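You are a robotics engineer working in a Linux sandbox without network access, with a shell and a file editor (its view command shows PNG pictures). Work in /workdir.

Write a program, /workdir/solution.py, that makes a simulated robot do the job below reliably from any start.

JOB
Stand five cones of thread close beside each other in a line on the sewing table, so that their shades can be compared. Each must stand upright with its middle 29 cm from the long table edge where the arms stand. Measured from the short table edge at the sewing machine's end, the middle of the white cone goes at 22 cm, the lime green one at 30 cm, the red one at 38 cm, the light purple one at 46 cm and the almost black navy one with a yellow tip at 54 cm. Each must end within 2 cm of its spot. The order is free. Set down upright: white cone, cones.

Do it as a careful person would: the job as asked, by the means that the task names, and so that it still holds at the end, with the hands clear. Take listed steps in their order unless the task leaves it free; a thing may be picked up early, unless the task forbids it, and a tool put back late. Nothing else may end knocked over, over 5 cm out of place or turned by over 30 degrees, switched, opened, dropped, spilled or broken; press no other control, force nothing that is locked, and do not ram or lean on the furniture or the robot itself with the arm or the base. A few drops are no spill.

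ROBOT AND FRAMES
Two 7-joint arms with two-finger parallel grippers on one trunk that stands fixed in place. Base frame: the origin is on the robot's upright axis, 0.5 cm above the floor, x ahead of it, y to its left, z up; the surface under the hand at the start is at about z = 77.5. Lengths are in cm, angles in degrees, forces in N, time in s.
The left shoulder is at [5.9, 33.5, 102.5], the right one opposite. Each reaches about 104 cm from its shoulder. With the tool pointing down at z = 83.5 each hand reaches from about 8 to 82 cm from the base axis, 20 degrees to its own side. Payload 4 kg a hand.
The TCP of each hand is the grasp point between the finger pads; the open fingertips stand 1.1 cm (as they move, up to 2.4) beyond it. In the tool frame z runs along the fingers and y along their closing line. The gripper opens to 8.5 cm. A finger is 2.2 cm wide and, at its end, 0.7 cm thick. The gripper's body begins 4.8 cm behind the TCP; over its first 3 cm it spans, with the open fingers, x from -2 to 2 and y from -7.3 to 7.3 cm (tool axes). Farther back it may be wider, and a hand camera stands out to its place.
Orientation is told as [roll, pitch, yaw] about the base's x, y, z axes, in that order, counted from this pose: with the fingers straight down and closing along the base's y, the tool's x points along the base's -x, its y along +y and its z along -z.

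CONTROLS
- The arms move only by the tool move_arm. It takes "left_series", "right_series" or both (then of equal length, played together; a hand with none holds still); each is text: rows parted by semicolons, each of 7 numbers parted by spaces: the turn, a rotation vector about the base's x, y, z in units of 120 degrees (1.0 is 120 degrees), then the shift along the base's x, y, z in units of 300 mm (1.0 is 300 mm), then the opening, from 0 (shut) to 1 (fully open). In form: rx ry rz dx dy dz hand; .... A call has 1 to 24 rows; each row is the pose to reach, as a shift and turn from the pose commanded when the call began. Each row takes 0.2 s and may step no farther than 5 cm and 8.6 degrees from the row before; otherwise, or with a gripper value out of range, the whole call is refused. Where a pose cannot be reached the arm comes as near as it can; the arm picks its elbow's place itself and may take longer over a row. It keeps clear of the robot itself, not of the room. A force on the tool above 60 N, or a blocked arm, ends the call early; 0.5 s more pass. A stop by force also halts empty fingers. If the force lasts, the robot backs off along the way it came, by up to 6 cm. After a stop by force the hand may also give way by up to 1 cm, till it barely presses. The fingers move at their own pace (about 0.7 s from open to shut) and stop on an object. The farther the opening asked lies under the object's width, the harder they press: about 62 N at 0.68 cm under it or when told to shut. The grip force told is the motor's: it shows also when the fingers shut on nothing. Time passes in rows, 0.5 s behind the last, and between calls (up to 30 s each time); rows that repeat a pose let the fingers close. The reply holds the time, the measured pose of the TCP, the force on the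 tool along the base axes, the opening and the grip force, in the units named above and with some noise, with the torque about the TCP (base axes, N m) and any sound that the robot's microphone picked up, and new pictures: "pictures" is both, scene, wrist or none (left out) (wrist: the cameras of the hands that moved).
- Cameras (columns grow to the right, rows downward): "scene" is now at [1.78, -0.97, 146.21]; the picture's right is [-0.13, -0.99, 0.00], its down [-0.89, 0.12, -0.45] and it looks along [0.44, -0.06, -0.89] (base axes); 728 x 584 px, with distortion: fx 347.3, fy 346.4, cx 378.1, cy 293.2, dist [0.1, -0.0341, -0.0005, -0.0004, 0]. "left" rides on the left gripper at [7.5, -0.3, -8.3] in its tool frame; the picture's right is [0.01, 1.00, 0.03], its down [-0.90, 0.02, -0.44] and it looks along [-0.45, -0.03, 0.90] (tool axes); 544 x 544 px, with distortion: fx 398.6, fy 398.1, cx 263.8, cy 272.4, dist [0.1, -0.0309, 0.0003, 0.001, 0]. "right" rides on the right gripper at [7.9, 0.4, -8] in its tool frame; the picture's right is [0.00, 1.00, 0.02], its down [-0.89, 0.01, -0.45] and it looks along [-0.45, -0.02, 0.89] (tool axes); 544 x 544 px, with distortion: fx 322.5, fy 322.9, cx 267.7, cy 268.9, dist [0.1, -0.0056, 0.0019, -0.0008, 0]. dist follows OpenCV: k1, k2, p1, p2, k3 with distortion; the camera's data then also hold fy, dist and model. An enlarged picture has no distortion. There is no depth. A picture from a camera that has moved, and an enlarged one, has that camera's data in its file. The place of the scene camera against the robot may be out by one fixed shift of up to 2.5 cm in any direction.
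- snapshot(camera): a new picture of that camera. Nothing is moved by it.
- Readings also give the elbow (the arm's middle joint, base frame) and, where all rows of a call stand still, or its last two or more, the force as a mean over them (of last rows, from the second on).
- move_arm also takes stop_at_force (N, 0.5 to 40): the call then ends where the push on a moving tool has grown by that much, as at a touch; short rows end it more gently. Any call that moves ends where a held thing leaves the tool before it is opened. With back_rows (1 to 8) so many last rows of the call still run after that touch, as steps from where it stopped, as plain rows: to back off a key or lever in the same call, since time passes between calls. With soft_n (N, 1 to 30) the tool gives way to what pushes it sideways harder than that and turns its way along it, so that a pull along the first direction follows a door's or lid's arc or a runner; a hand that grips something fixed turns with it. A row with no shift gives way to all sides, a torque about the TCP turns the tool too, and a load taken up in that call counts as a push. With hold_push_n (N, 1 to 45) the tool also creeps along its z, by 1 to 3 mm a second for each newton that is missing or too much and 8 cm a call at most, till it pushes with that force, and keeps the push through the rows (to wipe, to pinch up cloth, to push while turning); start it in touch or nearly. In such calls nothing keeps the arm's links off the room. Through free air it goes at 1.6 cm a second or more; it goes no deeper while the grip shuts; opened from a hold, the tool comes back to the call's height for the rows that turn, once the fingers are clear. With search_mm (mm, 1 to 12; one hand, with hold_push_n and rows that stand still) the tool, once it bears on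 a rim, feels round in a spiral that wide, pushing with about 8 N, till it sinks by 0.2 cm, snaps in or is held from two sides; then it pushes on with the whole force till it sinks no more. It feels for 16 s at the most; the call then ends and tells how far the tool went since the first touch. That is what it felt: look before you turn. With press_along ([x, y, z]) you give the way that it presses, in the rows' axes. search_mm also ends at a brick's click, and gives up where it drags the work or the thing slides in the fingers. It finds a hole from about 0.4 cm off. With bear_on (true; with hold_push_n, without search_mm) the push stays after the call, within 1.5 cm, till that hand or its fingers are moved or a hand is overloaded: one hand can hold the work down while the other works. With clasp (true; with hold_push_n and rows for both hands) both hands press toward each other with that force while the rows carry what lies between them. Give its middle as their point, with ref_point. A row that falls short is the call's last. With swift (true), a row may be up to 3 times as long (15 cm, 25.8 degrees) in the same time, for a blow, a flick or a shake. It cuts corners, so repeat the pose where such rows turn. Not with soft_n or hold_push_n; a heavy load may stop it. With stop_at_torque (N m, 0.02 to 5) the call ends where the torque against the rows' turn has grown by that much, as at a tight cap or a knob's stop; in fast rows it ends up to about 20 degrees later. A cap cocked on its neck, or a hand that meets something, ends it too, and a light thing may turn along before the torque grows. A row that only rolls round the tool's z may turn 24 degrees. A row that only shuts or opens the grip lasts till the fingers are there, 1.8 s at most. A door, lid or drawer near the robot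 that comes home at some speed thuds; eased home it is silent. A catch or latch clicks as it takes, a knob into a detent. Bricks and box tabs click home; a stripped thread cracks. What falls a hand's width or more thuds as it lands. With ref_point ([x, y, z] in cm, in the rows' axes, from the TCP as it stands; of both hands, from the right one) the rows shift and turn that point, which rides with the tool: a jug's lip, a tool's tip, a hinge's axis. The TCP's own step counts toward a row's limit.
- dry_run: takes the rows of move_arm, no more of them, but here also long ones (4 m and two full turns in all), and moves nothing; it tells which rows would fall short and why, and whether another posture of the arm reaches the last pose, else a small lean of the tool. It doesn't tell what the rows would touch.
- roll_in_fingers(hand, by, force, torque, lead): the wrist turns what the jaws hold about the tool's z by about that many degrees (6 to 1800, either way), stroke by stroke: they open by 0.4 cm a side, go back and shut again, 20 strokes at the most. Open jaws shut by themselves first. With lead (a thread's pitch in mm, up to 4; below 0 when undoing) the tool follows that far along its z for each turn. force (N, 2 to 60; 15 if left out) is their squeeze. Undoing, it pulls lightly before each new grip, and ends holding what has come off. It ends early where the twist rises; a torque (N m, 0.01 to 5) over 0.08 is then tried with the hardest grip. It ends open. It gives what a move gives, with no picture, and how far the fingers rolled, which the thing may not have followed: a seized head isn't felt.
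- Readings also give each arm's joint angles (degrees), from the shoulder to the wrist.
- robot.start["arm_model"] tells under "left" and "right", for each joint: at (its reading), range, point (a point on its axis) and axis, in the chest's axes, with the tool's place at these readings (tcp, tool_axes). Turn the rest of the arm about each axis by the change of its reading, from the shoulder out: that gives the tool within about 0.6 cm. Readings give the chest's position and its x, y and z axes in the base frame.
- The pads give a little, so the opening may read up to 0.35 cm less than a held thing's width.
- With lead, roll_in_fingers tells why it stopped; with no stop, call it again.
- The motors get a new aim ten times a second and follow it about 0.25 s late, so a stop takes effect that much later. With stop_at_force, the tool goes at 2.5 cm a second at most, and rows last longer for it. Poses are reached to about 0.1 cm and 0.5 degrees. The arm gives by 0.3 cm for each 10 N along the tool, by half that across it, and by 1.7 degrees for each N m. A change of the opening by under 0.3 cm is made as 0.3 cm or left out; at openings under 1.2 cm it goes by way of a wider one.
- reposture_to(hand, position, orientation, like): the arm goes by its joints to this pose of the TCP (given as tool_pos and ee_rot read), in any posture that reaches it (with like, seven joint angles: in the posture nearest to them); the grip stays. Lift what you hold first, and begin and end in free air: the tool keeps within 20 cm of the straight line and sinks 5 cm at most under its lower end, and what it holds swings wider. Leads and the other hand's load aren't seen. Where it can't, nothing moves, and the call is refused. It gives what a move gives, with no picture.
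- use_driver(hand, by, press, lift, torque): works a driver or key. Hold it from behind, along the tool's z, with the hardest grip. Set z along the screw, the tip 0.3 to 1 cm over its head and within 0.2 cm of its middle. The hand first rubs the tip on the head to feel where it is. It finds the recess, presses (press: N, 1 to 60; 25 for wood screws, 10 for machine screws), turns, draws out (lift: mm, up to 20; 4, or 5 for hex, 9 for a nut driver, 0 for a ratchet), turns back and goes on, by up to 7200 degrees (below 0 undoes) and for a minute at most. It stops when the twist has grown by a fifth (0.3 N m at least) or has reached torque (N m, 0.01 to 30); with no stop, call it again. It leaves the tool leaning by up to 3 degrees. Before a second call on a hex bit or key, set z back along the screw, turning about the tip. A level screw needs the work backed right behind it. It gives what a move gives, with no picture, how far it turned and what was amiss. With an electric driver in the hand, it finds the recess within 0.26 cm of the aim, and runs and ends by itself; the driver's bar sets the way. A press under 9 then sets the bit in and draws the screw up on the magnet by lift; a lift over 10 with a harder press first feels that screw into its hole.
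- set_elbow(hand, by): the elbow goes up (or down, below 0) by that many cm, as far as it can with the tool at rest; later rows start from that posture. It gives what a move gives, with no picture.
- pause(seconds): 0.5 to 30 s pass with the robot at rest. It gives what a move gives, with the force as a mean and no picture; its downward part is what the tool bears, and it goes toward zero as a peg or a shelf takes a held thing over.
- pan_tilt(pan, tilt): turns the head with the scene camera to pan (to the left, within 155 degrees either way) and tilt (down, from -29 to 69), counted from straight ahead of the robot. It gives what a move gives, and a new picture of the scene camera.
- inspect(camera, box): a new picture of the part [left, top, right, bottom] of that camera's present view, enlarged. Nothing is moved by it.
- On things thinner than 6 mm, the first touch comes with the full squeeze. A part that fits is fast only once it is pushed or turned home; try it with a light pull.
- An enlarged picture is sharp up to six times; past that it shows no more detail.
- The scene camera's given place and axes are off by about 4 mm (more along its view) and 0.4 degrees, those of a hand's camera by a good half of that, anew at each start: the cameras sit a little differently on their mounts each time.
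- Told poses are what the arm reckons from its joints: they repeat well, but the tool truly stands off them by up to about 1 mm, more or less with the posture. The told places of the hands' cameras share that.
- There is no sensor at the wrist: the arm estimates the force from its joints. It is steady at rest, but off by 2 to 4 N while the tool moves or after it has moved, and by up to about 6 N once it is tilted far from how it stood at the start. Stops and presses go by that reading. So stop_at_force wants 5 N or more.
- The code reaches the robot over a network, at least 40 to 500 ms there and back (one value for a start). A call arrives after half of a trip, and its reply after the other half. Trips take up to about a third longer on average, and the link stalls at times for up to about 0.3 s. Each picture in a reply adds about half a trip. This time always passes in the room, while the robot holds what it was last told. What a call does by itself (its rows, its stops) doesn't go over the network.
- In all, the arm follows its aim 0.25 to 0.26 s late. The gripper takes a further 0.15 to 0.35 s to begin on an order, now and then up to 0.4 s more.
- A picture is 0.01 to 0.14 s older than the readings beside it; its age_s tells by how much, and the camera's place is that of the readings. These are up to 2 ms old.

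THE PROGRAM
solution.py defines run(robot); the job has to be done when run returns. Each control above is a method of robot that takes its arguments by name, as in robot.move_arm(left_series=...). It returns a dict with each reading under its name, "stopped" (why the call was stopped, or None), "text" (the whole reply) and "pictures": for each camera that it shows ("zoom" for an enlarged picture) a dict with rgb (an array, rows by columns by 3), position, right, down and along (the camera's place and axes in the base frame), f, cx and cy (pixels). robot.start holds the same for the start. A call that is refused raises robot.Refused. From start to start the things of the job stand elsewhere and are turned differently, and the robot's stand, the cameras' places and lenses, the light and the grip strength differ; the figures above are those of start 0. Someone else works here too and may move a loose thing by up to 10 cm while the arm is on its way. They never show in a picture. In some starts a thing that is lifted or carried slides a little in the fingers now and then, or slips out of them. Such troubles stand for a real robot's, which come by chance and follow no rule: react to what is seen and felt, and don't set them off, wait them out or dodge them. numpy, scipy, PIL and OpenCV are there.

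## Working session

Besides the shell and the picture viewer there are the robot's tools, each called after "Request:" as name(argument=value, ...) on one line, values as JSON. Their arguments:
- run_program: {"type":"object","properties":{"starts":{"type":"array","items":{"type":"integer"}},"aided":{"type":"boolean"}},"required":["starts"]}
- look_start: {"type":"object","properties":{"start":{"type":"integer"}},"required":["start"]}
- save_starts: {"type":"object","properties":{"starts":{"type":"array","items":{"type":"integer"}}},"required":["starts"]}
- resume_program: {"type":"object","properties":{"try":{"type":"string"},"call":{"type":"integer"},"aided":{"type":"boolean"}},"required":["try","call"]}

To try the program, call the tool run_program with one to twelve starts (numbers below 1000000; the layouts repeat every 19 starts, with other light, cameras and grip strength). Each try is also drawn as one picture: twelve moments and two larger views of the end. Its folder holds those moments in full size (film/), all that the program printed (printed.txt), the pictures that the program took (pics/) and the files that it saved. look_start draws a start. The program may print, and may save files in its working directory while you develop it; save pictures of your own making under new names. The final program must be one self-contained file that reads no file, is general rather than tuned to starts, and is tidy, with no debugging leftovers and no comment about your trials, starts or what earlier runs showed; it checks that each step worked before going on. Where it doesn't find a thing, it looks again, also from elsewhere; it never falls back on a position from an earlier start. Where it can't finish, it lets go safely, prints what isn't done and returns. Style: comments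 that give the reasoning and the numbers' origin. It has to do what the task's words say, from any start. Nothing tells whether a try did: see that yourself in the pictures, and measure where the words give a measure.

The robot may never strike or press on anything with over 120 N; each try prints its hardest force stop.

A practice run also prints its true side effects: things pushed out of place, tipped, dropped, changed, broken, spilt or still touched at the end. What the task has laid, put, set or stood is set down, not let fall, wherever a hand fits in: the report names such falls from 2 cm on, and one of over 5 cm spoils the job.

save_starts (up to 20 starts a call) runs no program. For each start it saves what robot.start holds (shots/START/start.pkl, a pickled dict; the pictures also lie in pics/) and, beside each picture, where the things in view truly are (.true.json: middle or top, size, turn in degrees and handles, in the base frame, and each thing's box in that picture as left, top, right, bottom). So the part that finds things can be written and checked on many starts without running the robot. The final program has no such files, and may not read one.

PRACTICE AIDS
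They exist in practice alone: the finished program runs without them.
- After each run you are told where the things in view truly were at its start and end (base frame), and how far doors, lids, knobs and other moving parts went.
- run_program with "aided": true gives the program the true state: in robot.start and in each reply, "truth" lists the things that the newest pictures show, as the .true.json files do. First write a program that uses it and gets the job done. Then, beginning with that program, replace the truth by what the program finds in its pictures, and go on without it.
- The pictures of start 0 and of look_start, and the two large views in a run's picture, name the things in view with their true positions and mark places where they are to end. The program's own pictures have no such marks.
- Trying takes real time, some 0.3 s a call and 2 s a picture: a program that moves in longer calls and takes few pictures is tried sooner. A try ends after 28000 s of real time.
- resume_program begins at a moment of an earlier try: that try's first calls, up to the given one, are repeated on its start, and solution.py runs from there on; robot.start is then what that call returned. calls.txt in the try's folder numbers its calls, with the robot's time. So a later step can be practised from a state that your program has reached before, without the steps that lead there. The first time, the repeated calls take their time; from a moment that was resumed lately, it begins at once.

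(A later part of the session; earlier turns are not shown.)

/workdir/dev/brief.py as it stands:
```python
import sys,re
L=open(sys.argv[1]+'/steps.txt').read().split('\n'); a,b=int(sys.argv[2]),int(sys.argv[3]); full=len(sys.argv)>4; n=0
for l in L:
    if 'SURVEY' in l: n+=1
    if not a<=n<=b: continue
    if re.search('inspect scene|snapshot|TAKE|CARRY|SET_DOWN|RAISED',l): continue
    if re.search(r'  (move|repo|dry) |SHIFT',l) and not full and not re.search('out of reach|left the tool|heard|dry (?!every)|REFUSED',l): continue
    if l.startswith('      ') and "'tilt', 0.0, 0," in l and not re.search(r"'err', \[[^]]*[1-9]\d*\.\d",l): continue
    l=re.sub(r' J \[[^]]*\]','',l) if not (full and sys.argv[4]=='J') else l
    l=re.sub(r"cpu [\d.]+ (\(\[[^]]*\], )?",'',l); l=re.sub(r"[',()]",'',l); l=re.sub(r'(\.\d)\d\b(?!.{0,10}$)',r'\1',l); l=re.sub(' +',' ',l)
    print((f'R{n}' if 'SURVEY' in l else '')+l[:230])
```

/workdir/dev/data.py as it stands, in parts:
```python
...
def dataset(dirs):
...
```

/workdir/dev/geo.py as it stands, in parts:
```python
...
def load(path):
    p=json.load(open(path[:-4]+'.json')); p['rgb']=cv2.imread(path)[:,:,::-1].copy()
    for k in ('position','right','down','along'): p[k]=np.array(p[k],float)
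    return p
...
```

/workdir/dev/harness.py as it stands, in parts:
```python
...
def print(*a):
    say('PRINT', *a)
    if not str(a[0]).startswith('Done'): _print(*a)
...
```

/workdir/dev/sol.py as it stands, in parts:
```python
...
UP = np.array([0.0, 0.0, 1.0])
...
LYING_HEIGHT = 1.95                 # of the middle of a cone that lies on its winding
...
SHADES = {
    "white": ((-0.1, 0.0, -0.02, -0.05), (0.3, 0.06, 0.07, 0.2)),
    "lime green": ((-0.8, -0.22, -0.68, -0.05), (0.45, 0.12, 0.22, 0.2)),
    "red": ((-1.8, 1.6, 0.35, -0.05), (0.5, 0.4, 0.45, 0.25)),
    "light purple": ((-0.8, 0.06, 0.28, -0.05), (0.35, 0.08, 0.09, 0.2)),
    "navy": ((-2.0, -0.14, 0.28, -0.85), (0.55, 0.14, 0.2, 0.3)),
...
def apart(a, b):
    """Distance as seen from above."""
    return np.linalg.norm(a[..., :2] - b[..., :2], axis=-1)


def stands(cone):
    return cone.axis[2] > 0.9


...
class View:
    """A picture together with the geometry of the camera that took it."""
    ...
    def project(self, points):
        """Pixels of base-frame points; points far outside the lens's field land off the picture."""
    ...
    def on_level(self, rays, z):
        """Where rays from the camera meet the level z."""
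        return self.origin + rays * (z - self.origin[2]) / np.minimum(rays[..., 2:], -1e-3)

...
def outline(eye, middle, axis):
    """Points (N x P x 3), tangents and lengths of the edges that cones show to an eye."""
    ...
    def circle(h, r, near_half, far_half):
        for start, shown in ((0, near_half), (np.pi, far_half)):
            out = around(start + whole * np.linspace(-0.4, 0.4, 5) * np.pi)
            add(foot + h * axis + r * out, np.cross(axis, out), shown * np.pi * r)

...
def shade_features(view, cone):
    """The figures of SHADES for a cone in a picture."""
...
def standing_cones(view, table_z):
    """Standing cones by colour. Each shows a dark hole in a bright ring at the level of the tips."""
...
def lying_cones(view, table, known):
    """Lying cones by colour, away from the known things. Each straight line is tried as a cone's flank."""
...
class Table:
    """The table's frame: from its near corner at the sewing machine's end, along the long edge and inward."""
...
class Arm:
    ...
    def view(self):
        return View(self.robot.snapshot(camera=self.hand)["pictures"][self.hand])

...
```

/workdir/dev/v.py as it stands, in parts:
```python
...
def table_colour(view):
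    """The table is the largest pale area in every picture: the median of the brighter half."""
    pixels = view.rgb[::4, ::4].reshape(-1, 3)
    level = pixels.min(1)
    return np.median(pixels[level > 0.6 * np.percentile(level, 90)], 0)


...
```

```bash
cd /workdir && python dev/brief.py runs/012_start1 1 12 | cut -c1-220 | head -60; grep -n "60 N\|above\|force on the tool" runs/012_start1/steps.txt | grep -v "changed by" | cut -c1-400
```

```text
R1 39.3 #29 SURVEY 
 39.3 #30 NEXT_MOVE light purple right [49.0 -12.6 85.8 0.0 0.0 -86.7] [56.3 0.1 85.8 0.0 0.0 -86.72]
 39.3 #30 PRINT TOPPLE light purple
 47.9 #32 LOOK_CLOSELY at [49.1 -12.8] err [0.0 -0.1 -0.1] tilt 0.0 0 m 0.4
R2 93.0 #68 SURVEY 
 light purple at [56.5 -3.6] err [-0.0 0.2 -0.1] tilt 92.8 92 m 0.93 off 3.85
 99.7 #70 LOOK_CLOSELY at [56.6 -4.1] err [0.0 -0.2 -0.1] tilt 92.8 92 m 0.51
 105.5 #73 NEXT_MOVE light purple right [56.6 -4.7 80.7 44.9 0.9 -88.7] [47.4 -19.4 84.0 -47.7 -1.06 -88.74]
R3 168.9 #120 SURVEY 
 168.9 #121 NEXT_MOVE white left [40.7 28.9 85.8 0.0 0.0 93.2] [54.9 24.1 85.8 0.0 0.0 93.28]
 174.4 #123 LOOK_CLOSELY at [40.5 28.8] err [-0.1 0.3 -0.1] tilt 0.0 0 m 0.45
R4 216.7 #158 SURVEY 
 216.7 #159 NEXT_MOVE red left [40.3 15.8 85.8 0.0 0.0 93.2] [55.9 8.1 85.8 0.0 0.0 93.28]
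 222.2 #161 LOOK_CLOSELY at [40.2 15.9] err [-0.1 0.4 -0.1] tilt 0.0 0 m 0.41
R5 266.8 #198 SURVEY 
 266.8 #199 NEXT_MOVE lime green left [42.0 2.8 85.8 0.0 0.0 93.2] [55.4 16.1 85.8 0.0 0.0 93.28]
 266.8 #199 PRINT TOPPLE lime green
 272.8 #201 LOOK_CLOSELY at [42.0 3.0] err [-0.0 0.4 -0.0] tilt 0.0 0 m 0.53
 298.1 #221 PRINT Looking again: the left hand fell short
R6 307.8 #229 SURVEY 
 307.8 #230 NEXT_MOVE lime green left [43.8 7.1 85.8 0.0 0.0 93.2] [55.4 16.1 85.8 0.0 0.0 93.28]
 314.4 #232 LOOK_CLOSELY at [43.8 7.3] err [-0.0 0.4 -0.0] tilt 0.0 0 m 0.53
 338.4 #251 PRINT Looking again: the left hand fell short
R7 348.8 #259 SURVEY 
 348.8 #260 NEXT_MOVE lime green left [46.7 9.6 85.8 0.0 0.0 93.2] [55.4 16.1 85.8 0.0 0.0 93.28]
 354.5 #262 LOOK_CLOSELY at [46.6 9.8] err [-0.1 0.4 -0.0] tilt 0.0 0 m 0.53
 377.2 #279 PRINT Looking again: the left hand fell short
R8 388.0 #287 SURVEY 
 388.0 #288 NEXT_MOVE lime green left [48.1 11.3 85.8 0.0 0.0 118.2] [55.4 16.1 85.8 0.0 0.0 118.28]
 394.5 #290 LOOK_CLOSELY at [47.7 11.3] err [-0.4 0.2 -0.0] tilt 0.0 0 m 0.53
R9 433.4 #319 SURVEY 
 433.4 #320 NEXT_MOVE light purple right [47.5 -20.2 85.8 0.0 0.0 -86.7] [56.3 0.1 85.8 0.0 0.0 -86.72]
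 440.0 #322 LOOK_CLOSELY at [47.4 -20.4] err [-0.0 -0.1 -0.1] tilt 0.0 0 m 0.41
R10 488.9 #363 SURVEY 
 488.9 #364 NEXT_MOVE navy right [33.5 -6.2 85.8 0.0 0.0 -86.7] [56.8 -7.8 85.8 0.0 0.0 -86.72]
 495.6 #366 LOOK_CLOSELY at [33.7 -6.6] err [0.0 -0.1 -0.0] tilt 0.0 0 m 0.52
R11 545.8 #407 SURVEY 
 545.8 #407 PRINT Done: the white cone stands 0.3 cm from its spot.
 545.8 #407 PRINT Done: the lime green cone stands 0.2 cm from its spot.
 545.8 #407 PRINT Done: the red cone stands 0.1 cm from its spot.
 545.8 #407 PRINT Done: the light purple cone stands 0.3 cm from its spot.
 545.8 #407 PRINT Done: the navy cone stands 0.4 cm from its spot.
 545.8 #407 PRINT TRUE off [0.6 0.5 0.5 0.9 1.1] tilt [0 0 0 0 0] rounds 10

383: 348.8 #260 NEXT_MOVE cpu 0.1 (['light purple', 'navy', 'lime green'], ('lime green', 'left', [46.72, 9.64, 85.81, 0.0, 0.0, 93.28], [55.44, 16.13, 85.81, 0.0, 0.0, 93.28]))
408: 377.2 #279     move left [48.2, 11.43, 85.77] [0.6, 0.1, 93.4] gap 3.85 51.9 F [-1.9, 3.1, 5.1] J [15.1, 36.0, -18.0, 95.7, 13.1, 50.8, 48.4] ['stops so far: 1, the hardest at 69 N', 'stopped in row 1 (left hand): the force on the tool passed its limit at 69 N (the readings are from after the stop); the commanded pose is now the measured one']
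```

```bash
cd /workdir && python dev/brief.py runs/012_start1003 3 14 | cut -c1-200 | head -70
```

```text
R3 99.2 #98 SURVEY 
 red at [49.1 15.2] err [0.1 0.0 -0.1] tilt 92.8 92 m 1.84 off 12.08
 104.1 #100 LOOK_CLOSELY at [49.1 15.0] err [0.1 -0.1 -0.1] tilt 92.8 92 m 0.73
 108.3 #103 NEXT_MOVE navy right [38.2 -23.3 85.6 0.0 0.0 -86.8] [57.8 -9.9 85.6 0.0 0.0 -86.87]
 110.9 #105 LOOK_CLOSELY at [38.1 -23.4] err [-0.0 0.0 -0.0] tilt 0.0 0 m 0.66
 131.8 #129 PRINT Looking again: the navy cone slipped in the fingers
R4 140.4 #137 SURVEY 
 red at [49.1 15.1] err [0.1 -0.0 -0.1] tilt 92.8 92 m 1.82 off 12.02
 145.5 #139 LOOK_CLOSELY at [49.1 15.0] err [0.1 -0.1 -0.1] tilt 92.8 92 m 0.73
 149.8 #142 NEXT_MOVE navy right [48.0 -16.4 85.6 0.0 0.0 -86.8] [57.8 -9.9 85.6 0.0 0.0 -86.87]
 152.4 #144 LOOK_CLOSELY at [47.9 -16.5] err [-0.1 0.0 -0.0] tilt 0.0 0 m 0.66
R5 182.6 #175 SURVEY 
 red at [49.0 15.3] err [0.0 0.1 -0.1] tilt 92.8 92 m 1.13 off 12.21
 188.3 #177 LOOK_CLOSELY at [49.1 15.0] err [0.1 -0.1 -0.1] tilt 92.8 92 m 0.74
 193.3 #180 NEXT_MOVE light purple right [52.7 -33.2 85.6 0.0 0.0 -86.8] [57.4 -1.9 85.6 0.0 0.0 -86.87]
 193.3 #180 PRINT TOPPLE light purple
 195.9 #182 LOOK_CLOSELY at [52.6 -33.3] err [-0.0 0.0 -0.1] tilt 0.0 0 m 0.46
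 218.1 #206 PRINT Looking again: the light purple cone slipped in the fingers
R6 227.3 #214 SURVEY 
 light purple at [47.9 -24.5] err [0.0 0.1 -0.1] tilt 92.8 92 m 0.98 off 24.48
 red at [49.1 15.2] err [0.1 0.0 -0.1] tilt 92.8 92 m 1.81 off 12.05
 232.1 #216 LOOK_CLOSELY at [47.6 -24.7] err [-0.2 0.0 -0.1] tilt 92.8 92 m 0.44
 239.2 #220 LOOK_CLOSELY at [49.1 15.0] err [0.1 -0.1 -0.1] tilt 92.8 92 m 0.75
 244.0 #223 NEXT_MOVE light purple right [47.1 -25.0 80.5 12.4 -21.7 29.7] [48.2 -23.4 83.9 65.4 -17.86 -105.27]
R7 287.1 #262 SURVEY 
 red at [49.1 15.3] err [0.1 0.1 -0.1] tilt 92.8 92 m 1.13 off 12.22
 292.1 #264 PRINT Looking again: the red cone isnt where it was seen
R8 350.8 #301 SURVEY 
 350.8 #302 NEXT_MOVE lime green left [42.9 1.2 85.6 0.0 0.0 93.1] [56.5 14.0 85.6 0.0 0.0 93.13]
 354.4 #304 LOOK_CLOSELY at [42.9 1.2] err [0.0 -0.0 -0.0] tilt 0.0 0 m 0.65
R9 443.2 #373 SURVEY 
 443.2 #374 NEXT_MOVE light purple right [48.5 -22.3 85.6 0.0 0.0 -86.8] [57.4 -1.9 85.6 0.0 0.0 -86.87]
 446.3 #376 LOOK_CLOSELY at [48.4 -22.4] err [-0.0 0.0 -0.1] tilt 0.0 0 m 0.47
 466.4 #399 PRINT Looking again: the right hand fell short
R10 527.4 #439 SURVEY 
 light purple at [49.1 -5.9] err [0.4 -0.2 -0.1] tilt 92.8 92 m 0.44 off 9.14
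 531.2 #441 LOOK_CLOSELY at [48.6 -5.4] err [-0.0 0.2 -0.1] tilt 92.8 92 m 0.53
 536.7 #444 NEXT_MOVE light purple left [48.6 -4.8 80.5 -45.0 0.3 89.6] [46.7 -5.1 83.9 30.4 -36.83 39.6]
 563.7 #471 PRINT Looking again: the light purple cone slipped in the fingers
R11 633.0 #512 SURVEY 
 633.0 #513 NEXT_MOVE light purple right [47.4 -4.8 85.6 0.0 0.0 -86.8] [57.4 -1.9 85.6 0.0 0.0 -86.87]
 637.3 #515 LOOK_CLOSELY at [47.1 -4.7] err [-0.1 0.0 -0.1] tilt 0.0 0 m 0.48
R12 722.7 #578 SURVEY 
 722.7 #578 PRINT Done: the white cone stands 0.5 cm from its spot.
 722.7 #578 PRINT Done: the lime green cone stands 0.2 cm from its spot.
 722.7 #578 PRINT Not done: the red cone wasnt found.
 722.7 #578 PRINT Done: the light purple cone stands 0.2 cm from its spot.
 722.7 #578 PRINT Done: the navy cone stands 0.1 cm from its spot.
 722.7 #578 PRINT TRUE off [0.3 0.4 11.8 0.4 0.6] tilt [0 0 92 0 0] rounds 10
```

```bash
cd /workdir && python dev/brief.py runs/012_start1 6 7 J | cut -c1-260 | head -70
```

```text
R6 307.8 #229 SURVEY 
 307.8 #230 dry every row is in reach
 307.8 #230 NEXT_MOVE lime green left [43.8 7.1 85.8 0.0 0.0 93.2] [55.4 16.1 85.8 0.0 0.0 93.28]
 314.4 #231 move left [43.8 7.1 95.4] [0.1 0.1 93.3] gap 6.6 0.0 F [0.9 1.2 0.6] J [19.4 27.0 -22.0 91.3 10.8 63.9 42.8] 
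 314.4 #232 LOOK_CLOSELY at [43.8 7.3] err [-0.0 0.4 -0.0] tilt 0.0 0 m 0.53
 316.9 #233 move left [43.8 7.2 95.2] [0.1 0.1 93.3] gap 6.6 0.0 F [1.5 2.0 1.3] J [19.2 27.0 -21.9 91.6 10.8 63.5 42.9] 
 321.6 #234 move left [43.7 7.3 85.8] [0.1 0.1 93.3] gap 6.6 0.0 F [0.3 2.6 1.2] J [20.8 34.2 -19.7 99.6 14.4 48.7 39.8] 
 324.0 #236 move left [43.7 7.3 85.9] [-0.2 -0.3 93.3] gap 3.8 52.6 F [1.6 1.7 -0.5] J [21.3 34.1 -19.4 99.6 14.7 48.9 39.3] 
 324.0 #240 dry every row is in reach
 327.9 #241 move left [43.7 7.3 87.0] [-0.1 -0.3 93.4] gap 3.8 52.6 F [1.0 3.9 -2.3] J [20.9 33.0 -19.9 98.8 14.2 50.7 39.8] 
 327.9 #242 SHIFT 0.0 true lift 1.2 tilt 0
 329.9 #243 move left [43.7 7.3 88.4] [-0.1 -0.2 93.4] gap 3.8 52.5 F [0.1 1.8 -1.4] J [20.7 31.9 -20.3 97.7 13.6 52.9 40.2] 
 329.9 #244 SHIFT 0.0 true lift 2.5 tilt 0
 331.8 #245 move left [44.8 8.4 87.1] [-0.4 -0.2 92.9] gap 3.8 52.3 F [0.3 1.4 0.8] J [19.1 33.1 -19.9 98.4 14.4 50.8 41.9] 
 331.8 #246 SHIFT 0.0 true lift 1.3 tilt 1
 333.8 #247 move left [46.1 9.5 86.1] [0.0 -0.2 93.4] gap 3.8 52.7 F [-0.6 1.7 -0.8] J [17.4 34.8 -19.5 97.7 14.6 50.2 43.5] 
 333.8 #248 SHIFT 0.0 true lift 0.2 tilt 0
 335.8 #249 move left [46.6 9.9 85.9] [1.3 0.4 92.7] gap 3.8 52.8 F [-13.0 -5.9 20.4] J [15.4 35.9 -20.4 96.4 13.7 51.1 46.2] 
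 337.0 #250 move left [46.6 9.9 85.9] [1.2 0.5 93.3] gap 3.8 52.8 F [-23.7 -12.2 37.4] J [15.5 35.9 -20.2 96.4 13.7 51.0 45.7] 
 338.4 #251 move left [46.8 9.9 85.9] [1.0 0.2 93.4] gap 3.8 52.8 F [0.7 1.2 0.2] J [15.8 35.9 -20.1 96.3 14.0 51.1 45.2] ["stopped in row 1 left hand: the force on the tool changed by as much as was asked; the commanded pose now 
 338.4 #251 PRINT Looking again: the left hand fell short
 340.1 #252 move left [46.7 9.9 85.8] [1.0 0.2 93.4] gap 6.6 0.0 F [0.7 2.2 0.0] J [15.8 35.9 -20.1 96.4 14.0 50.9 45.2] 
 341.7 #253 move left [46.9 10.0 95.3] [1.0 0.3 93.4] gap 6.6 0.0 F [0.0 1.2 -1.7] J [14.1 29.0 -22.4 88.3 10.8 65.6 48.0] 
 343.6 #254 move left [45.7 16.3 105.8] [1.0 0.3 93.4] gap 6.6 0.0 F [-0.5 0.7 -0.2] J [5.9 19.2 -23.1 82.6 6.8 80.4 57.5] 
 345.2 #255 move left [45.7 16.2 105.8] [1.0 0.2 93.4] gap 8.4 0.1 F [-0.4 1.3 -0.1] J [6.0 19.3 -23.1 82.5 6.8 80.5 57.4] 
 348.8 #256 repo left [43.0 31.0 118.0] [0.1 35.1 90.1] gap 8.4 0.1 F [1.1 3.9 -0.3] J [-34.7 12.9 -15.2 78.0 -30.0 100.9 106.6] 
R7 348.8 #259 SURVEY 
 348.8 #260 dry every row is in reach
 348.8 #260 NEXT_MOVE lime green left [46.7 9.6 85.8 0.0 0.0 93.2] [55.4 16.1 85.8 0.0 0.0 93.28]
 354.5 #261 move left [46.6 9.6 95.2] [-0.2 -0.2 93.2] gap 6.6 0.0 F [-0.2 1.5 0.7] J [17.1 28.0 -19.5 89.3 10.3 64.4 47.9] 
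 354.5 #262 LOOK_CLOSELY at [46.6 9.8] err [-0.1 0.4 -0.0] tilt 0.0 0 m 0.53
 356.4 #263 move left [46.6 9.7 95.4] [0.2 0.0 93.2] gap 6.6 0.0 F [0.4 1.9 1.0] J [16.6 27.9 -19.6 89.2 9.9 64.7 48.4] 
 361.2 #264 move left [46.6 9.7 85.7] [0.2 -0.1 93.2] gap 6.6 0.1 F [1.4 1.6 -0.2] J [18.0 35.3 -17.7 97.1 13.1 49.9 45.7] 
 364.1 #266 move left [46.6 9.8 85.7] [-0.1 0.0 93.2] gap 3.8 51.8 F [0.3 1.6 -0.4] J [18.1 35.0 -17.6 97.5 13.3 49.4 45.5] 
 364.1 #270 dry every row is in reach
 368.3 #271 move left [46.6 9.8 87.0] [-0.2 0.0 93.2] gap 3.8 51.9 F [0.2 2.0 -0.1] J [17.8 33.8 -17.9 96.8 12.9 51.3 45.8] 
 368.3 #272 SHIFT 0.0 true lift 1.3 tilt 0
 370.3 #273 move left [46.7 9.8 88.2] [-0.2 0.0 93.2] gap 3.8 51.7 F [0.4 1.8 -1.4] J [17.5 33.0 -18.3 95.7 12.5 53.2 46.3] 
 370.3 #274 SHIFT 0.0 true lift 2.5 tilt 0
 372.5 #275 move left [47.6 10.8 86.3] [-0.2 0.0 93.2] gap 3.8 52.4 F [-0.3 2.8 1.1] J [16.4 35.0 -17.7 96.4 13.2 50.6 47.3] 
 372.5 #276 SHIFT 0.0 true lift 0.5 tilt 0
 374.6 #277 move left [48.0 11.1 85.8] [1.2 0.6 92.8] gap 3.8 51.9 F [-15.7 -2.0 26.7] J [14.6 36.3 -18.5 95.4 12.4 51.2 49.5] 
 376.0 #278 move left [48.0 11.1 85.7] [0.8 0.7 93.1] gap 3.8 52.7 F [-27.7 -6.4 51.9] J [14.6 36.2 -18.4 95.6 12.5 50.7 49.2] 
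 377.2 #279 move left [48.2 11.4 85.7] [0.6 0.1 93.4] gap 3.8 51.9 F [-1.9 3.1 5.1] J [15.1 36.0 -18.0 95.7 13.1 50.8 48.4] [stops so far: 1 the hardest at 69 N stopped in row 1 left hand: the force on the tool passed its limit at
 377.2 #279 PRINT Looking again: the left hand fell short
 379.3 #280 move left [48.2 11.4 85.7] [0.7 0.2 93.4] gap 6.6 0.0 F [0.0 1.1 2.6] J [14.8 36.1 -18.2 95.6 12.9 50.9 48.7] [stops so far: 1 the hardest at 69 N]
 381.0 #281 move left [48.2 11.2 95.2] [0.8 0.7 93.4] gap 6.6 0.0 F [0.9 2.3 0.3] J [13.2 29.2 -20.5 87.7 9.7 65.3 51.2] [stops so far: 1 the hardest at 69 N]
 382.8 #282 move left [46.7 17.1 105.8] [0.8 0.8 93.4] gap 6.6 0.0 F [0.0 0.8 -0.8] J [5.5 19.6 -21.3 81.9 6.0 80.2 59.9] [stops so far: 1 the hardest at 69 N]
 384.5 #283 move left [46.6 17.1 105.8] [0.9 0.7 93.4] gap 8.5 0.0 F [0.4 0.9 -1.1] J [5.6 19.6 -21.3 81.9 6.1 80.3 59.8] [stops so far: 1 the hardest at 69 N]
 388.0 #284 repo left [43.0 31.0 117.9] [0.1 35.0 90.2] gap 8.5 0.0 F [1.8 2.9 -1.6] J [-35.8 12.9 -16.6 78.1 -29.7 100.6 106.3] [stops so far: 1 the hardest at 69 N]
```

```bash
cd /workdir && grep -B9 "fell short" runs/012_start1003/steps.txt | cut -c1-330 | head -30;  grep -B9 "fell short" runs/012_start8/steps.txt | cut -c1-330 | head -30
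```

```text
 459.9 #392 SHIFT 0.0 true lift 1.1 tilt 0
 461.2 #393     move right [48.51, -15.82, 86.05] [-0.4, -0.2, -87.0] gap 3.8 52.3 F [0.0, 0.6, -5.1] J [11.3, 33.8, -16.0, 98.8, 11.7, 49.4, 60.7] 
 461.2 #394     snapshot right pic 160
 461.2 #394 SHIFT 0.0 true lift 0.3 tilt 0
 462.7 #395     move right [48.58, -13.62, 85.73] [0.2, -0.5, -87.0] gap 3.8 52.0 F [0.9, -4.9, 4.5] J [14.5, 34.8, -15.5, 97.5, 12.3, 49.4, 57.6] 
 462.7 #396     snapshot right pic 161
 462.7 #396 SHIFT 0.03 true lift 0.0 tilt 1
 464.3 #397     move right [48.62, -11.08, 86.05] [0.5, -0.1, -86.8] gap 3.8 51.8 F [-4.7, -5.0, 26.1] J [17.1, 35.6, -15.7, 95.3, 12.2, 50.4, 55.4] 
 465.3 #398     move right [48.65, -10.49, 85.94] [0.3, 0.6, -86.7] gap 3.8 51.5 F [-7.4, 2.0, 47.0] J [16.9, 36.1, -16.2, 94.8, 11.7, 50.3, 55.7] 
 465.3 #398 carry RAISED Mishap('the right hand fell short')
 466.4 #399     move right [48.7, -10.52, 85.93] [0.0, 0.5, -86.8] gap 3.8 51.9 F [-2.5, -1.1, -1.7] J [16.8, 36.1, -16.3, 94.6, 11.8, 50.7, 55.6] ["stopped in row 1 (right hand): the force on the tool changed by as much as was asked; the commanded pose now lies on the row's line, as far along as the tool got"]
 466.4 #399 SET_DOWN cpu 0.0 
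 466.4 #399 PRINT Looking again: the right hand fell short
  93.4 #81 SHIFT 0.0 true lift 1.6 tilt 0
  94.8 #82     move left [43.43, 8.02, 85.94] [0.0, 0.2, 90.8] gap 3.84 59.3 F [-3.4, -0.1, -0.7] J [18.9, 33.6, -21.7, 101.0, 15.7, 48.2, 41.4] 
  94.8 #83     snapshot left pic 38
  94.8 #83 SHIFT 0.0 true lift 0.9 tilt 0
  96.3 #84     move left [45.16, 7.13, 85.06] [0.4, 0.3, 90.8] gap 3.84 59.2 F [-1.2, 0.3, -2.1] J [19.2, 36.6, -21.3, 97.4, 16.0, 49.2, 42.0] 
  96.3 #85     snapshot left pic 39
  96.3 #85 SHIFT 0.0 true lift 0.0 tilt 0
  97.7 #86     move left [47.02, 6.19, 85.04] [0.3, 0.3, 90.8] gap 3.84 59.0 F [-3.5, 2.2, 11.7] J [19.6, 38.7, -21.1, 93.1, 16.2, 51.3, 42.6] 
  98.6 #87     move left [47.06, 6.16, 85.02] [0.3, 0.4, 90.7] gap 3.84 58.8 F [-6.2, 4.0, 26.4] J [19.4, 38.8, -21.1, 93.0, 16.1, 51.3, 42.8] 
  98.6 #87 carry RAISED Mishap('the left hand fell short')
  99.6 #88     move left [47.02, 6.21, 85.03] [0.3, 0.6, 90.5] gap 3.84 58.7 F [-1.3, 0.5, 0.3] J [19.2, 38.6, -21.3, 93.3, 16.1, 51.0, 43.0] ["stopped in row 1 (left hand): the force on the tool changed by as much as was asked; the commanded pose now lies on the row's line, as far along as the tool got"]
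  99.6 #88 SET_DOWN cpu 0.0 
  99.6 #88 PRINT Looking again: the left hand fell short
```

```bash
cd /workdir && python dev/brief.py runs/012_start1003 7 7 J | cut -c1-200 | head -8; grep -n "#264\|#220" runs/012_start1003/steps.txt | cut -c1-200; cd dev; cat > t17.py <<'E'
import sys
from sol import *; from data import *; from geo import load; from mont import montage
def table_of(d):
    T=d['table']; a=np.radians(T['yaw']-90); ex=np.array([np.cos(a),np.sin(a),0]); al=np.cross(ex,UP)
    return Table(np.array(T['top'])-30.5*ex-38*al-0.15*UP,ex)
if __name__=='__main__':
  D=list(dataset([sys.argv[1]])); ims=[]
  for k in map(int,sys.argv[2:]):
    d=D[k]; v=View(load(d['file'])); im=cv2.imread(d['file']); tb=table_of(d)
    S=standing_cones(v,tb.z); Ly=lying_cones(v,tb,list(S.values()))
    for c,x in [*S.items(),*Ly.items()]:
        print(k,c,stands(x),x.middle.round(1),round(x.match,2),shade_features(v,x).round(2))
        P,_,w=outline(v.origin,x.middle[None],x.axis[None])
        for p,ww in zip(v.project(P)[0],w[0]):
            if ww>0: cv2.circle(im,tuple(int(a) for a in p),1,(0,255,0) if stands(x) else (255,0,255),-1)
    ims.append(cv2.resize(im,None,fx=544/im.shape[0],fy=544/im.shape[0]))
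  cv2.imwrite('a.png',np.hstack(ims))
E
python t17.py ../runs/012_start1003 $(grep "#220\|#264" ../runs/012_start1003/steps.txt | grep -o "pic [0-9]*" | cut -d' ' -f2)
```

```text
R7 287.1 #262 SURVEY 
 red at [49.1 15.3] err [0.1 0.1 -0.1] tilt 92.8 92 m 1.13 off 12.22
 292.1 #263 move left [49.0 18.3 97.6] [0.3 11.8 90.0] gap 8.5 0.1 F [-0.6 1.6 2.0] J [-0.9 23.0 -16.5 93.3 -5.9 62.0 78.4] 
 292.1 #264 PRINT Looking again: the red cone isnt where it was seen
 294.1 #265 move left [47.2 22.1 105.7] [0.1 11.9 90.0] gap 8.5 0.1 F [-1.1 0.9 1.6] J [-6.2 15.9 -16.3 87.7 -7.6 75.2 82.5] 
 296.2 #266 repo left [42.9 31.0 118.0] [-0.1 34.9 90.1] gap 8.5 0.0 F [0.4 -0.9 0.8] J [-34.6 12.6 -14.9 78.2 -30.1 100.8 106.8] 
 301.9 #270 repo left [51.9 15.9 116.0] [0.0 28.0 89.9] gap 8.5 0.1 F [-0.6 0.5 1.9] J [-9.3 21.7 -20.0 66.6 -20.4 88.4 80.8] 
 306.2 #273 repo left [42.9 30.9 118.0] [-0.1 35.1 90.1] gap 8.5 0.1 F [1.0 0.3 2.7] J [-35.0 12.7 -15.5 78.3 -30.1 100.7 106.7] 
319: 239.2 #220     snapshot left pic 95
320: 239.2 #220 LOOK_CLOSELY cpu 0.6 ('at', [49.14, 15.08], 'err', [0.14, -0.12, -0.1], 'tilt', 92.8, 92, 'm', 0.75)
384: 292.1 #264     snapshot left pic 113
385: 292.1 #264 look_closely RAISED Mishap("the red cone isn't where it was seen")
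386: 292.1 #264 PRINT Looking again: the red cone isn't where it was seen
95 white True [56.1 22.  83.4] 0.47 [ 0.21 -0.02  0.06 -0.  ]
95 red False [49.1 15.1 79.6] 0.74 [-1.17  1.75  0.41 -0.  ]
95 navy False [66.2 35.6 79.6] 0.4 [-2.33  0.08 -0.01 -0.07]
```

View /workdir/dev/a.png

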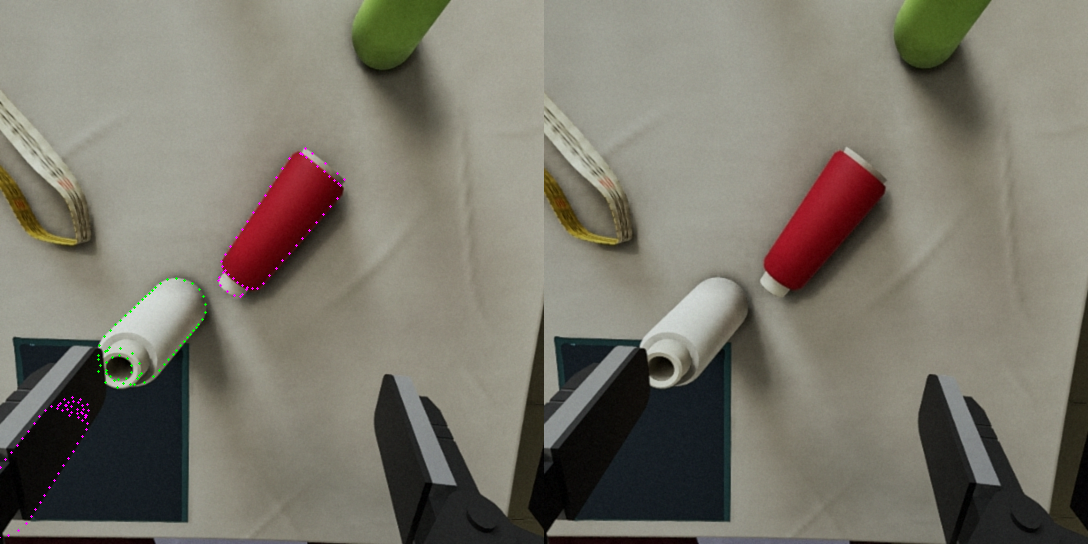

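```bash
cd /workdir/dev; cat > t18.py <<'E'
from t17 import *
import sol
D=list(dataset(['../runs/012_start1003']))
def nc(view,cones,least):
    for c in cones:
        f=shade_features(view,c); off={k:round(float(np.linalg.norm((f-m)/s)),1) for k,(m,s) in SHADES.items()}
        print('  ',c.middle.round(1),c.axis.round(2),round(c.match,2),f.round(2),min(off.items(),key=lambda x:x[1]))
    return {}
sol.name_cones=nc
for k in (95,113):
    d=D[k]; v=View(load(d['file'])); print(k,v.table_colour); lying_cones(v,table_of(d),[])
E
python t18.py
```

```text
95 [150.5738  148.26314 134.23601]
   [49.1 15.1 79.6] [ 0.52  0.85 -0.05] 0.74 [-1.17  1.75  0.41 -0.  ] ('red', 1.3)
   [48.7 14.4 79.6] [-0.44 -0.9  -0.05] 0.43 [-1.14  1.72  0.39 -0.03] ('red', 1.4)
   [64.8 32.9 79.6] [-0.48 -0.88 -0.05] 0.34 [-2.23  0.03 -0.05 -0.06] ('navy', 3.4)
   [66.2 35.6 79.6] [-0.5  -0.87 -0.05] 0.4 [-2.33  0.08 -0.01 -0.07] ('navy', 3.4)
   [63.6 27.1 79.6] [-0.99 -0.1  -0.05] 0.3 [-1.06 -0.14  0.06 -0.01] ('lime green', 3.5)
   [36.2 34.  79.6] [ 0.39 -0.92 -0.05] 0.3 [-1.44 -0.02  0.03  0.04] ('light purple', 3.5)
   [31.8 29.1 79.6] [ 0.57 -0.82 -0.05] 0.25 [-0.04  0.   -0.   -0.01] ('white', 0.4)
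   [61.9 43.3 79.6] [-0.99 -0.09 -0.05] 0.27 [-2.21  0.89  0.15  0.22] ('red', 2.3)
   [40.  34.8 79.6] [ 0.3  -0.95 -0.05] 0.27 [-0.15  0.    0.    0.  ] ('white', 0.4)
   [63.2 30.3 79.6] [-0.53 -0.85 -0.05] 0.31 [-2.12  0.08 -0.06  0.04] ('navy', 3.8)
   [59.9 37.7 79.6] [ 0.98  0.17 -0.05] 0.28 [-1.47 -0.22  0.21 -0.01] ('navy', 3.0)
   [58.8 37.6 79.6] [-1.    0.06 -0.05] 0.35 [-1.48 -0.21  0.24  0.01] ('navy', 3.1)
113 [146.20107 143.82977 130.08987]
   [64.4 32.6 79.6] [-0.5  -0.87 -0.05] 0.32 [-2.22  0.07 -0.04 -0.08] ('navy', 3.4)
   [65.3 34.4 79.6] [-0.52 -0.85 -0.05] 0.35 [-2.3   0.05 -0.04 -0.08] ('navy', 3.4)
   [63.6 27.1 79.6] [-0.99 -0.1  -0.05] 0.3 [-1.1  -0.21  0.12 -0.02] ('navy', 3.4)
   [36.3 33.3 79.6] [ 0.39 -0.92 -0.05] 0.3 [-1.44 -0.02  0.03  0.04] ('light purple', 3.5)
   [63.  30.3 79.6] [-0.53 -0.85 -0.05] 0.34 [-2.14  0.04 -0.09  0.03] ('navy', 3.7)
   [58.6 24.4 79.6] [-0.58 -0.81 -0.05] 0.27 [ 0.12 -0.02  0.04  0.06] ('white', 1.2)
   [56.4 33.  79.6] [ 0.03 -1.   -0.05] 0.26 [-1.5  -0.23  0.23  0.24] ('navy', 3.8)
   [39.7 35.3 79.6] [ 0.3  -0.95 -0.05] 0.25 [-0.15  0.    0.   -0.01] ('white', 0.4)
   [65.7 14.1 79.6] [ 0.64 -0.77 -0.05] 0.23 [-0.22  0.01 -0.05 -0.01] ('white', 0.7)
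   [38.6 30.  79.6] [ 0.41 -0.91 -0.05] 0.23 [-1.35  0.01  0.03 -0.01] ('light purple', 3.3)
   [65.8 28.3 79.6] [-0.6  -0.8  -0.05] 0.27 [-0.03 -0.05  0.09  0.02] ('white', 1.8)
   [57.8 24.8 79.6] [ 0.49  0.87 -0.05] 0.26 [ 0.   -0.01 -0.01  0.26] ('white', 1.6)
```

```bash
cd /workdir/dev; cat > t18.py <<'E'
from t17 import *
D=list(dataset(['../runs/012_start1003']))
for k in (95,113):
    d=D[k]; view=View(load(d['file'])); table=table_of(d); T=np.array([49.1,15.1,79.6])
    grey = np.clip(view.rgb.min(2) * 200 / view.table_colour.min(), 0, 255).astype(np.uint8)
    for sc,q in ((0.6,1.0),(0.8,2.0),(0.5,2.0)):
        lines = cv2.createLineSegmentDetector(scale=sc, quant=q).detect(grey)[0]
        rays = view.rays(lines).reshape(-1, 2, 3)
        ends = view.on_level(rays, table.z + LYING_HEIGHT)
        length = apart(ends[:, 0], ends[:, 1]); near=(apart(ends.mean(1),T)<5)&(length>1.5)
        print(k,sc,q,[(round(l,1),round(np.degrees(np.arctan2(*(e[1]-e[0])[1::-1]))%180,1),round(np.cross(e.mean(0)-T,[.52,.85,0])[2],2)) for l,e in zip(length[near],ends[near])].__repr__().replace('np.float64',''))
E
python t18.py
```

```text
95 0.6 1.0 [((1.9), (68.8), (1.82)), ((2.9), (61.1), (2.1)), ((2.0), (52.6), (2.31)), ((7.6), (52.6), (-2.66)), ((2.1), (148.8), (-3.43)), ((1.8), (57.3), (1.67)), ((2.0), (68.8), (0.13)), ((1.5), (65.0), (0.21))]
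95 0.8 2.0 [((1.6), (140.7), (0.5)), ((3.3), (61.6), (2.04)), ((1.7), (59.8), (1.92)), ((1.5), (61.4), (2.14)), ((2.1), (55.4), (-3.44)), ((1.6), (50.0), (-2.76)), ((5.9), (55.2), (-1.85)), ((2.1), (52.8), (-2.42))]
95 0.5 2.0 [((2.7), (144.4), (0.13)), ((1.9), (71.3), (1.77)), ((5.0), (61.2), (2.07)), ((1.8), (69.9), (2.38)), ((9.9), (55.5), (-2.68))]
113 0.6 1.0 [((2.5), (141.6), (0.22)), ((1.5), (74.5), (1.71)), ((2.4), (61.2), (2.04)), ((2.4), (61.3), (2.18)), ((9.6), (55.4), (-2.74)), ((2.2), (61.6), (2.31))]
113 0.8 2.0 [((2.3), (140.9), (0.3)), ((3.9), (61.4), (1.96)), ((1.5), (47.7), (-3.32)), ((2.5), (55.0), (-1.97)), ((2.2), (54.9), (-2.33))]
113 0.5 2.0 [((2.6), (143.7), (0.2)), ((1.8), (73.1), (1.76)), ((8.7), (61.5), (2.17)), ((9.6), (55.5), (-2.7))]
```

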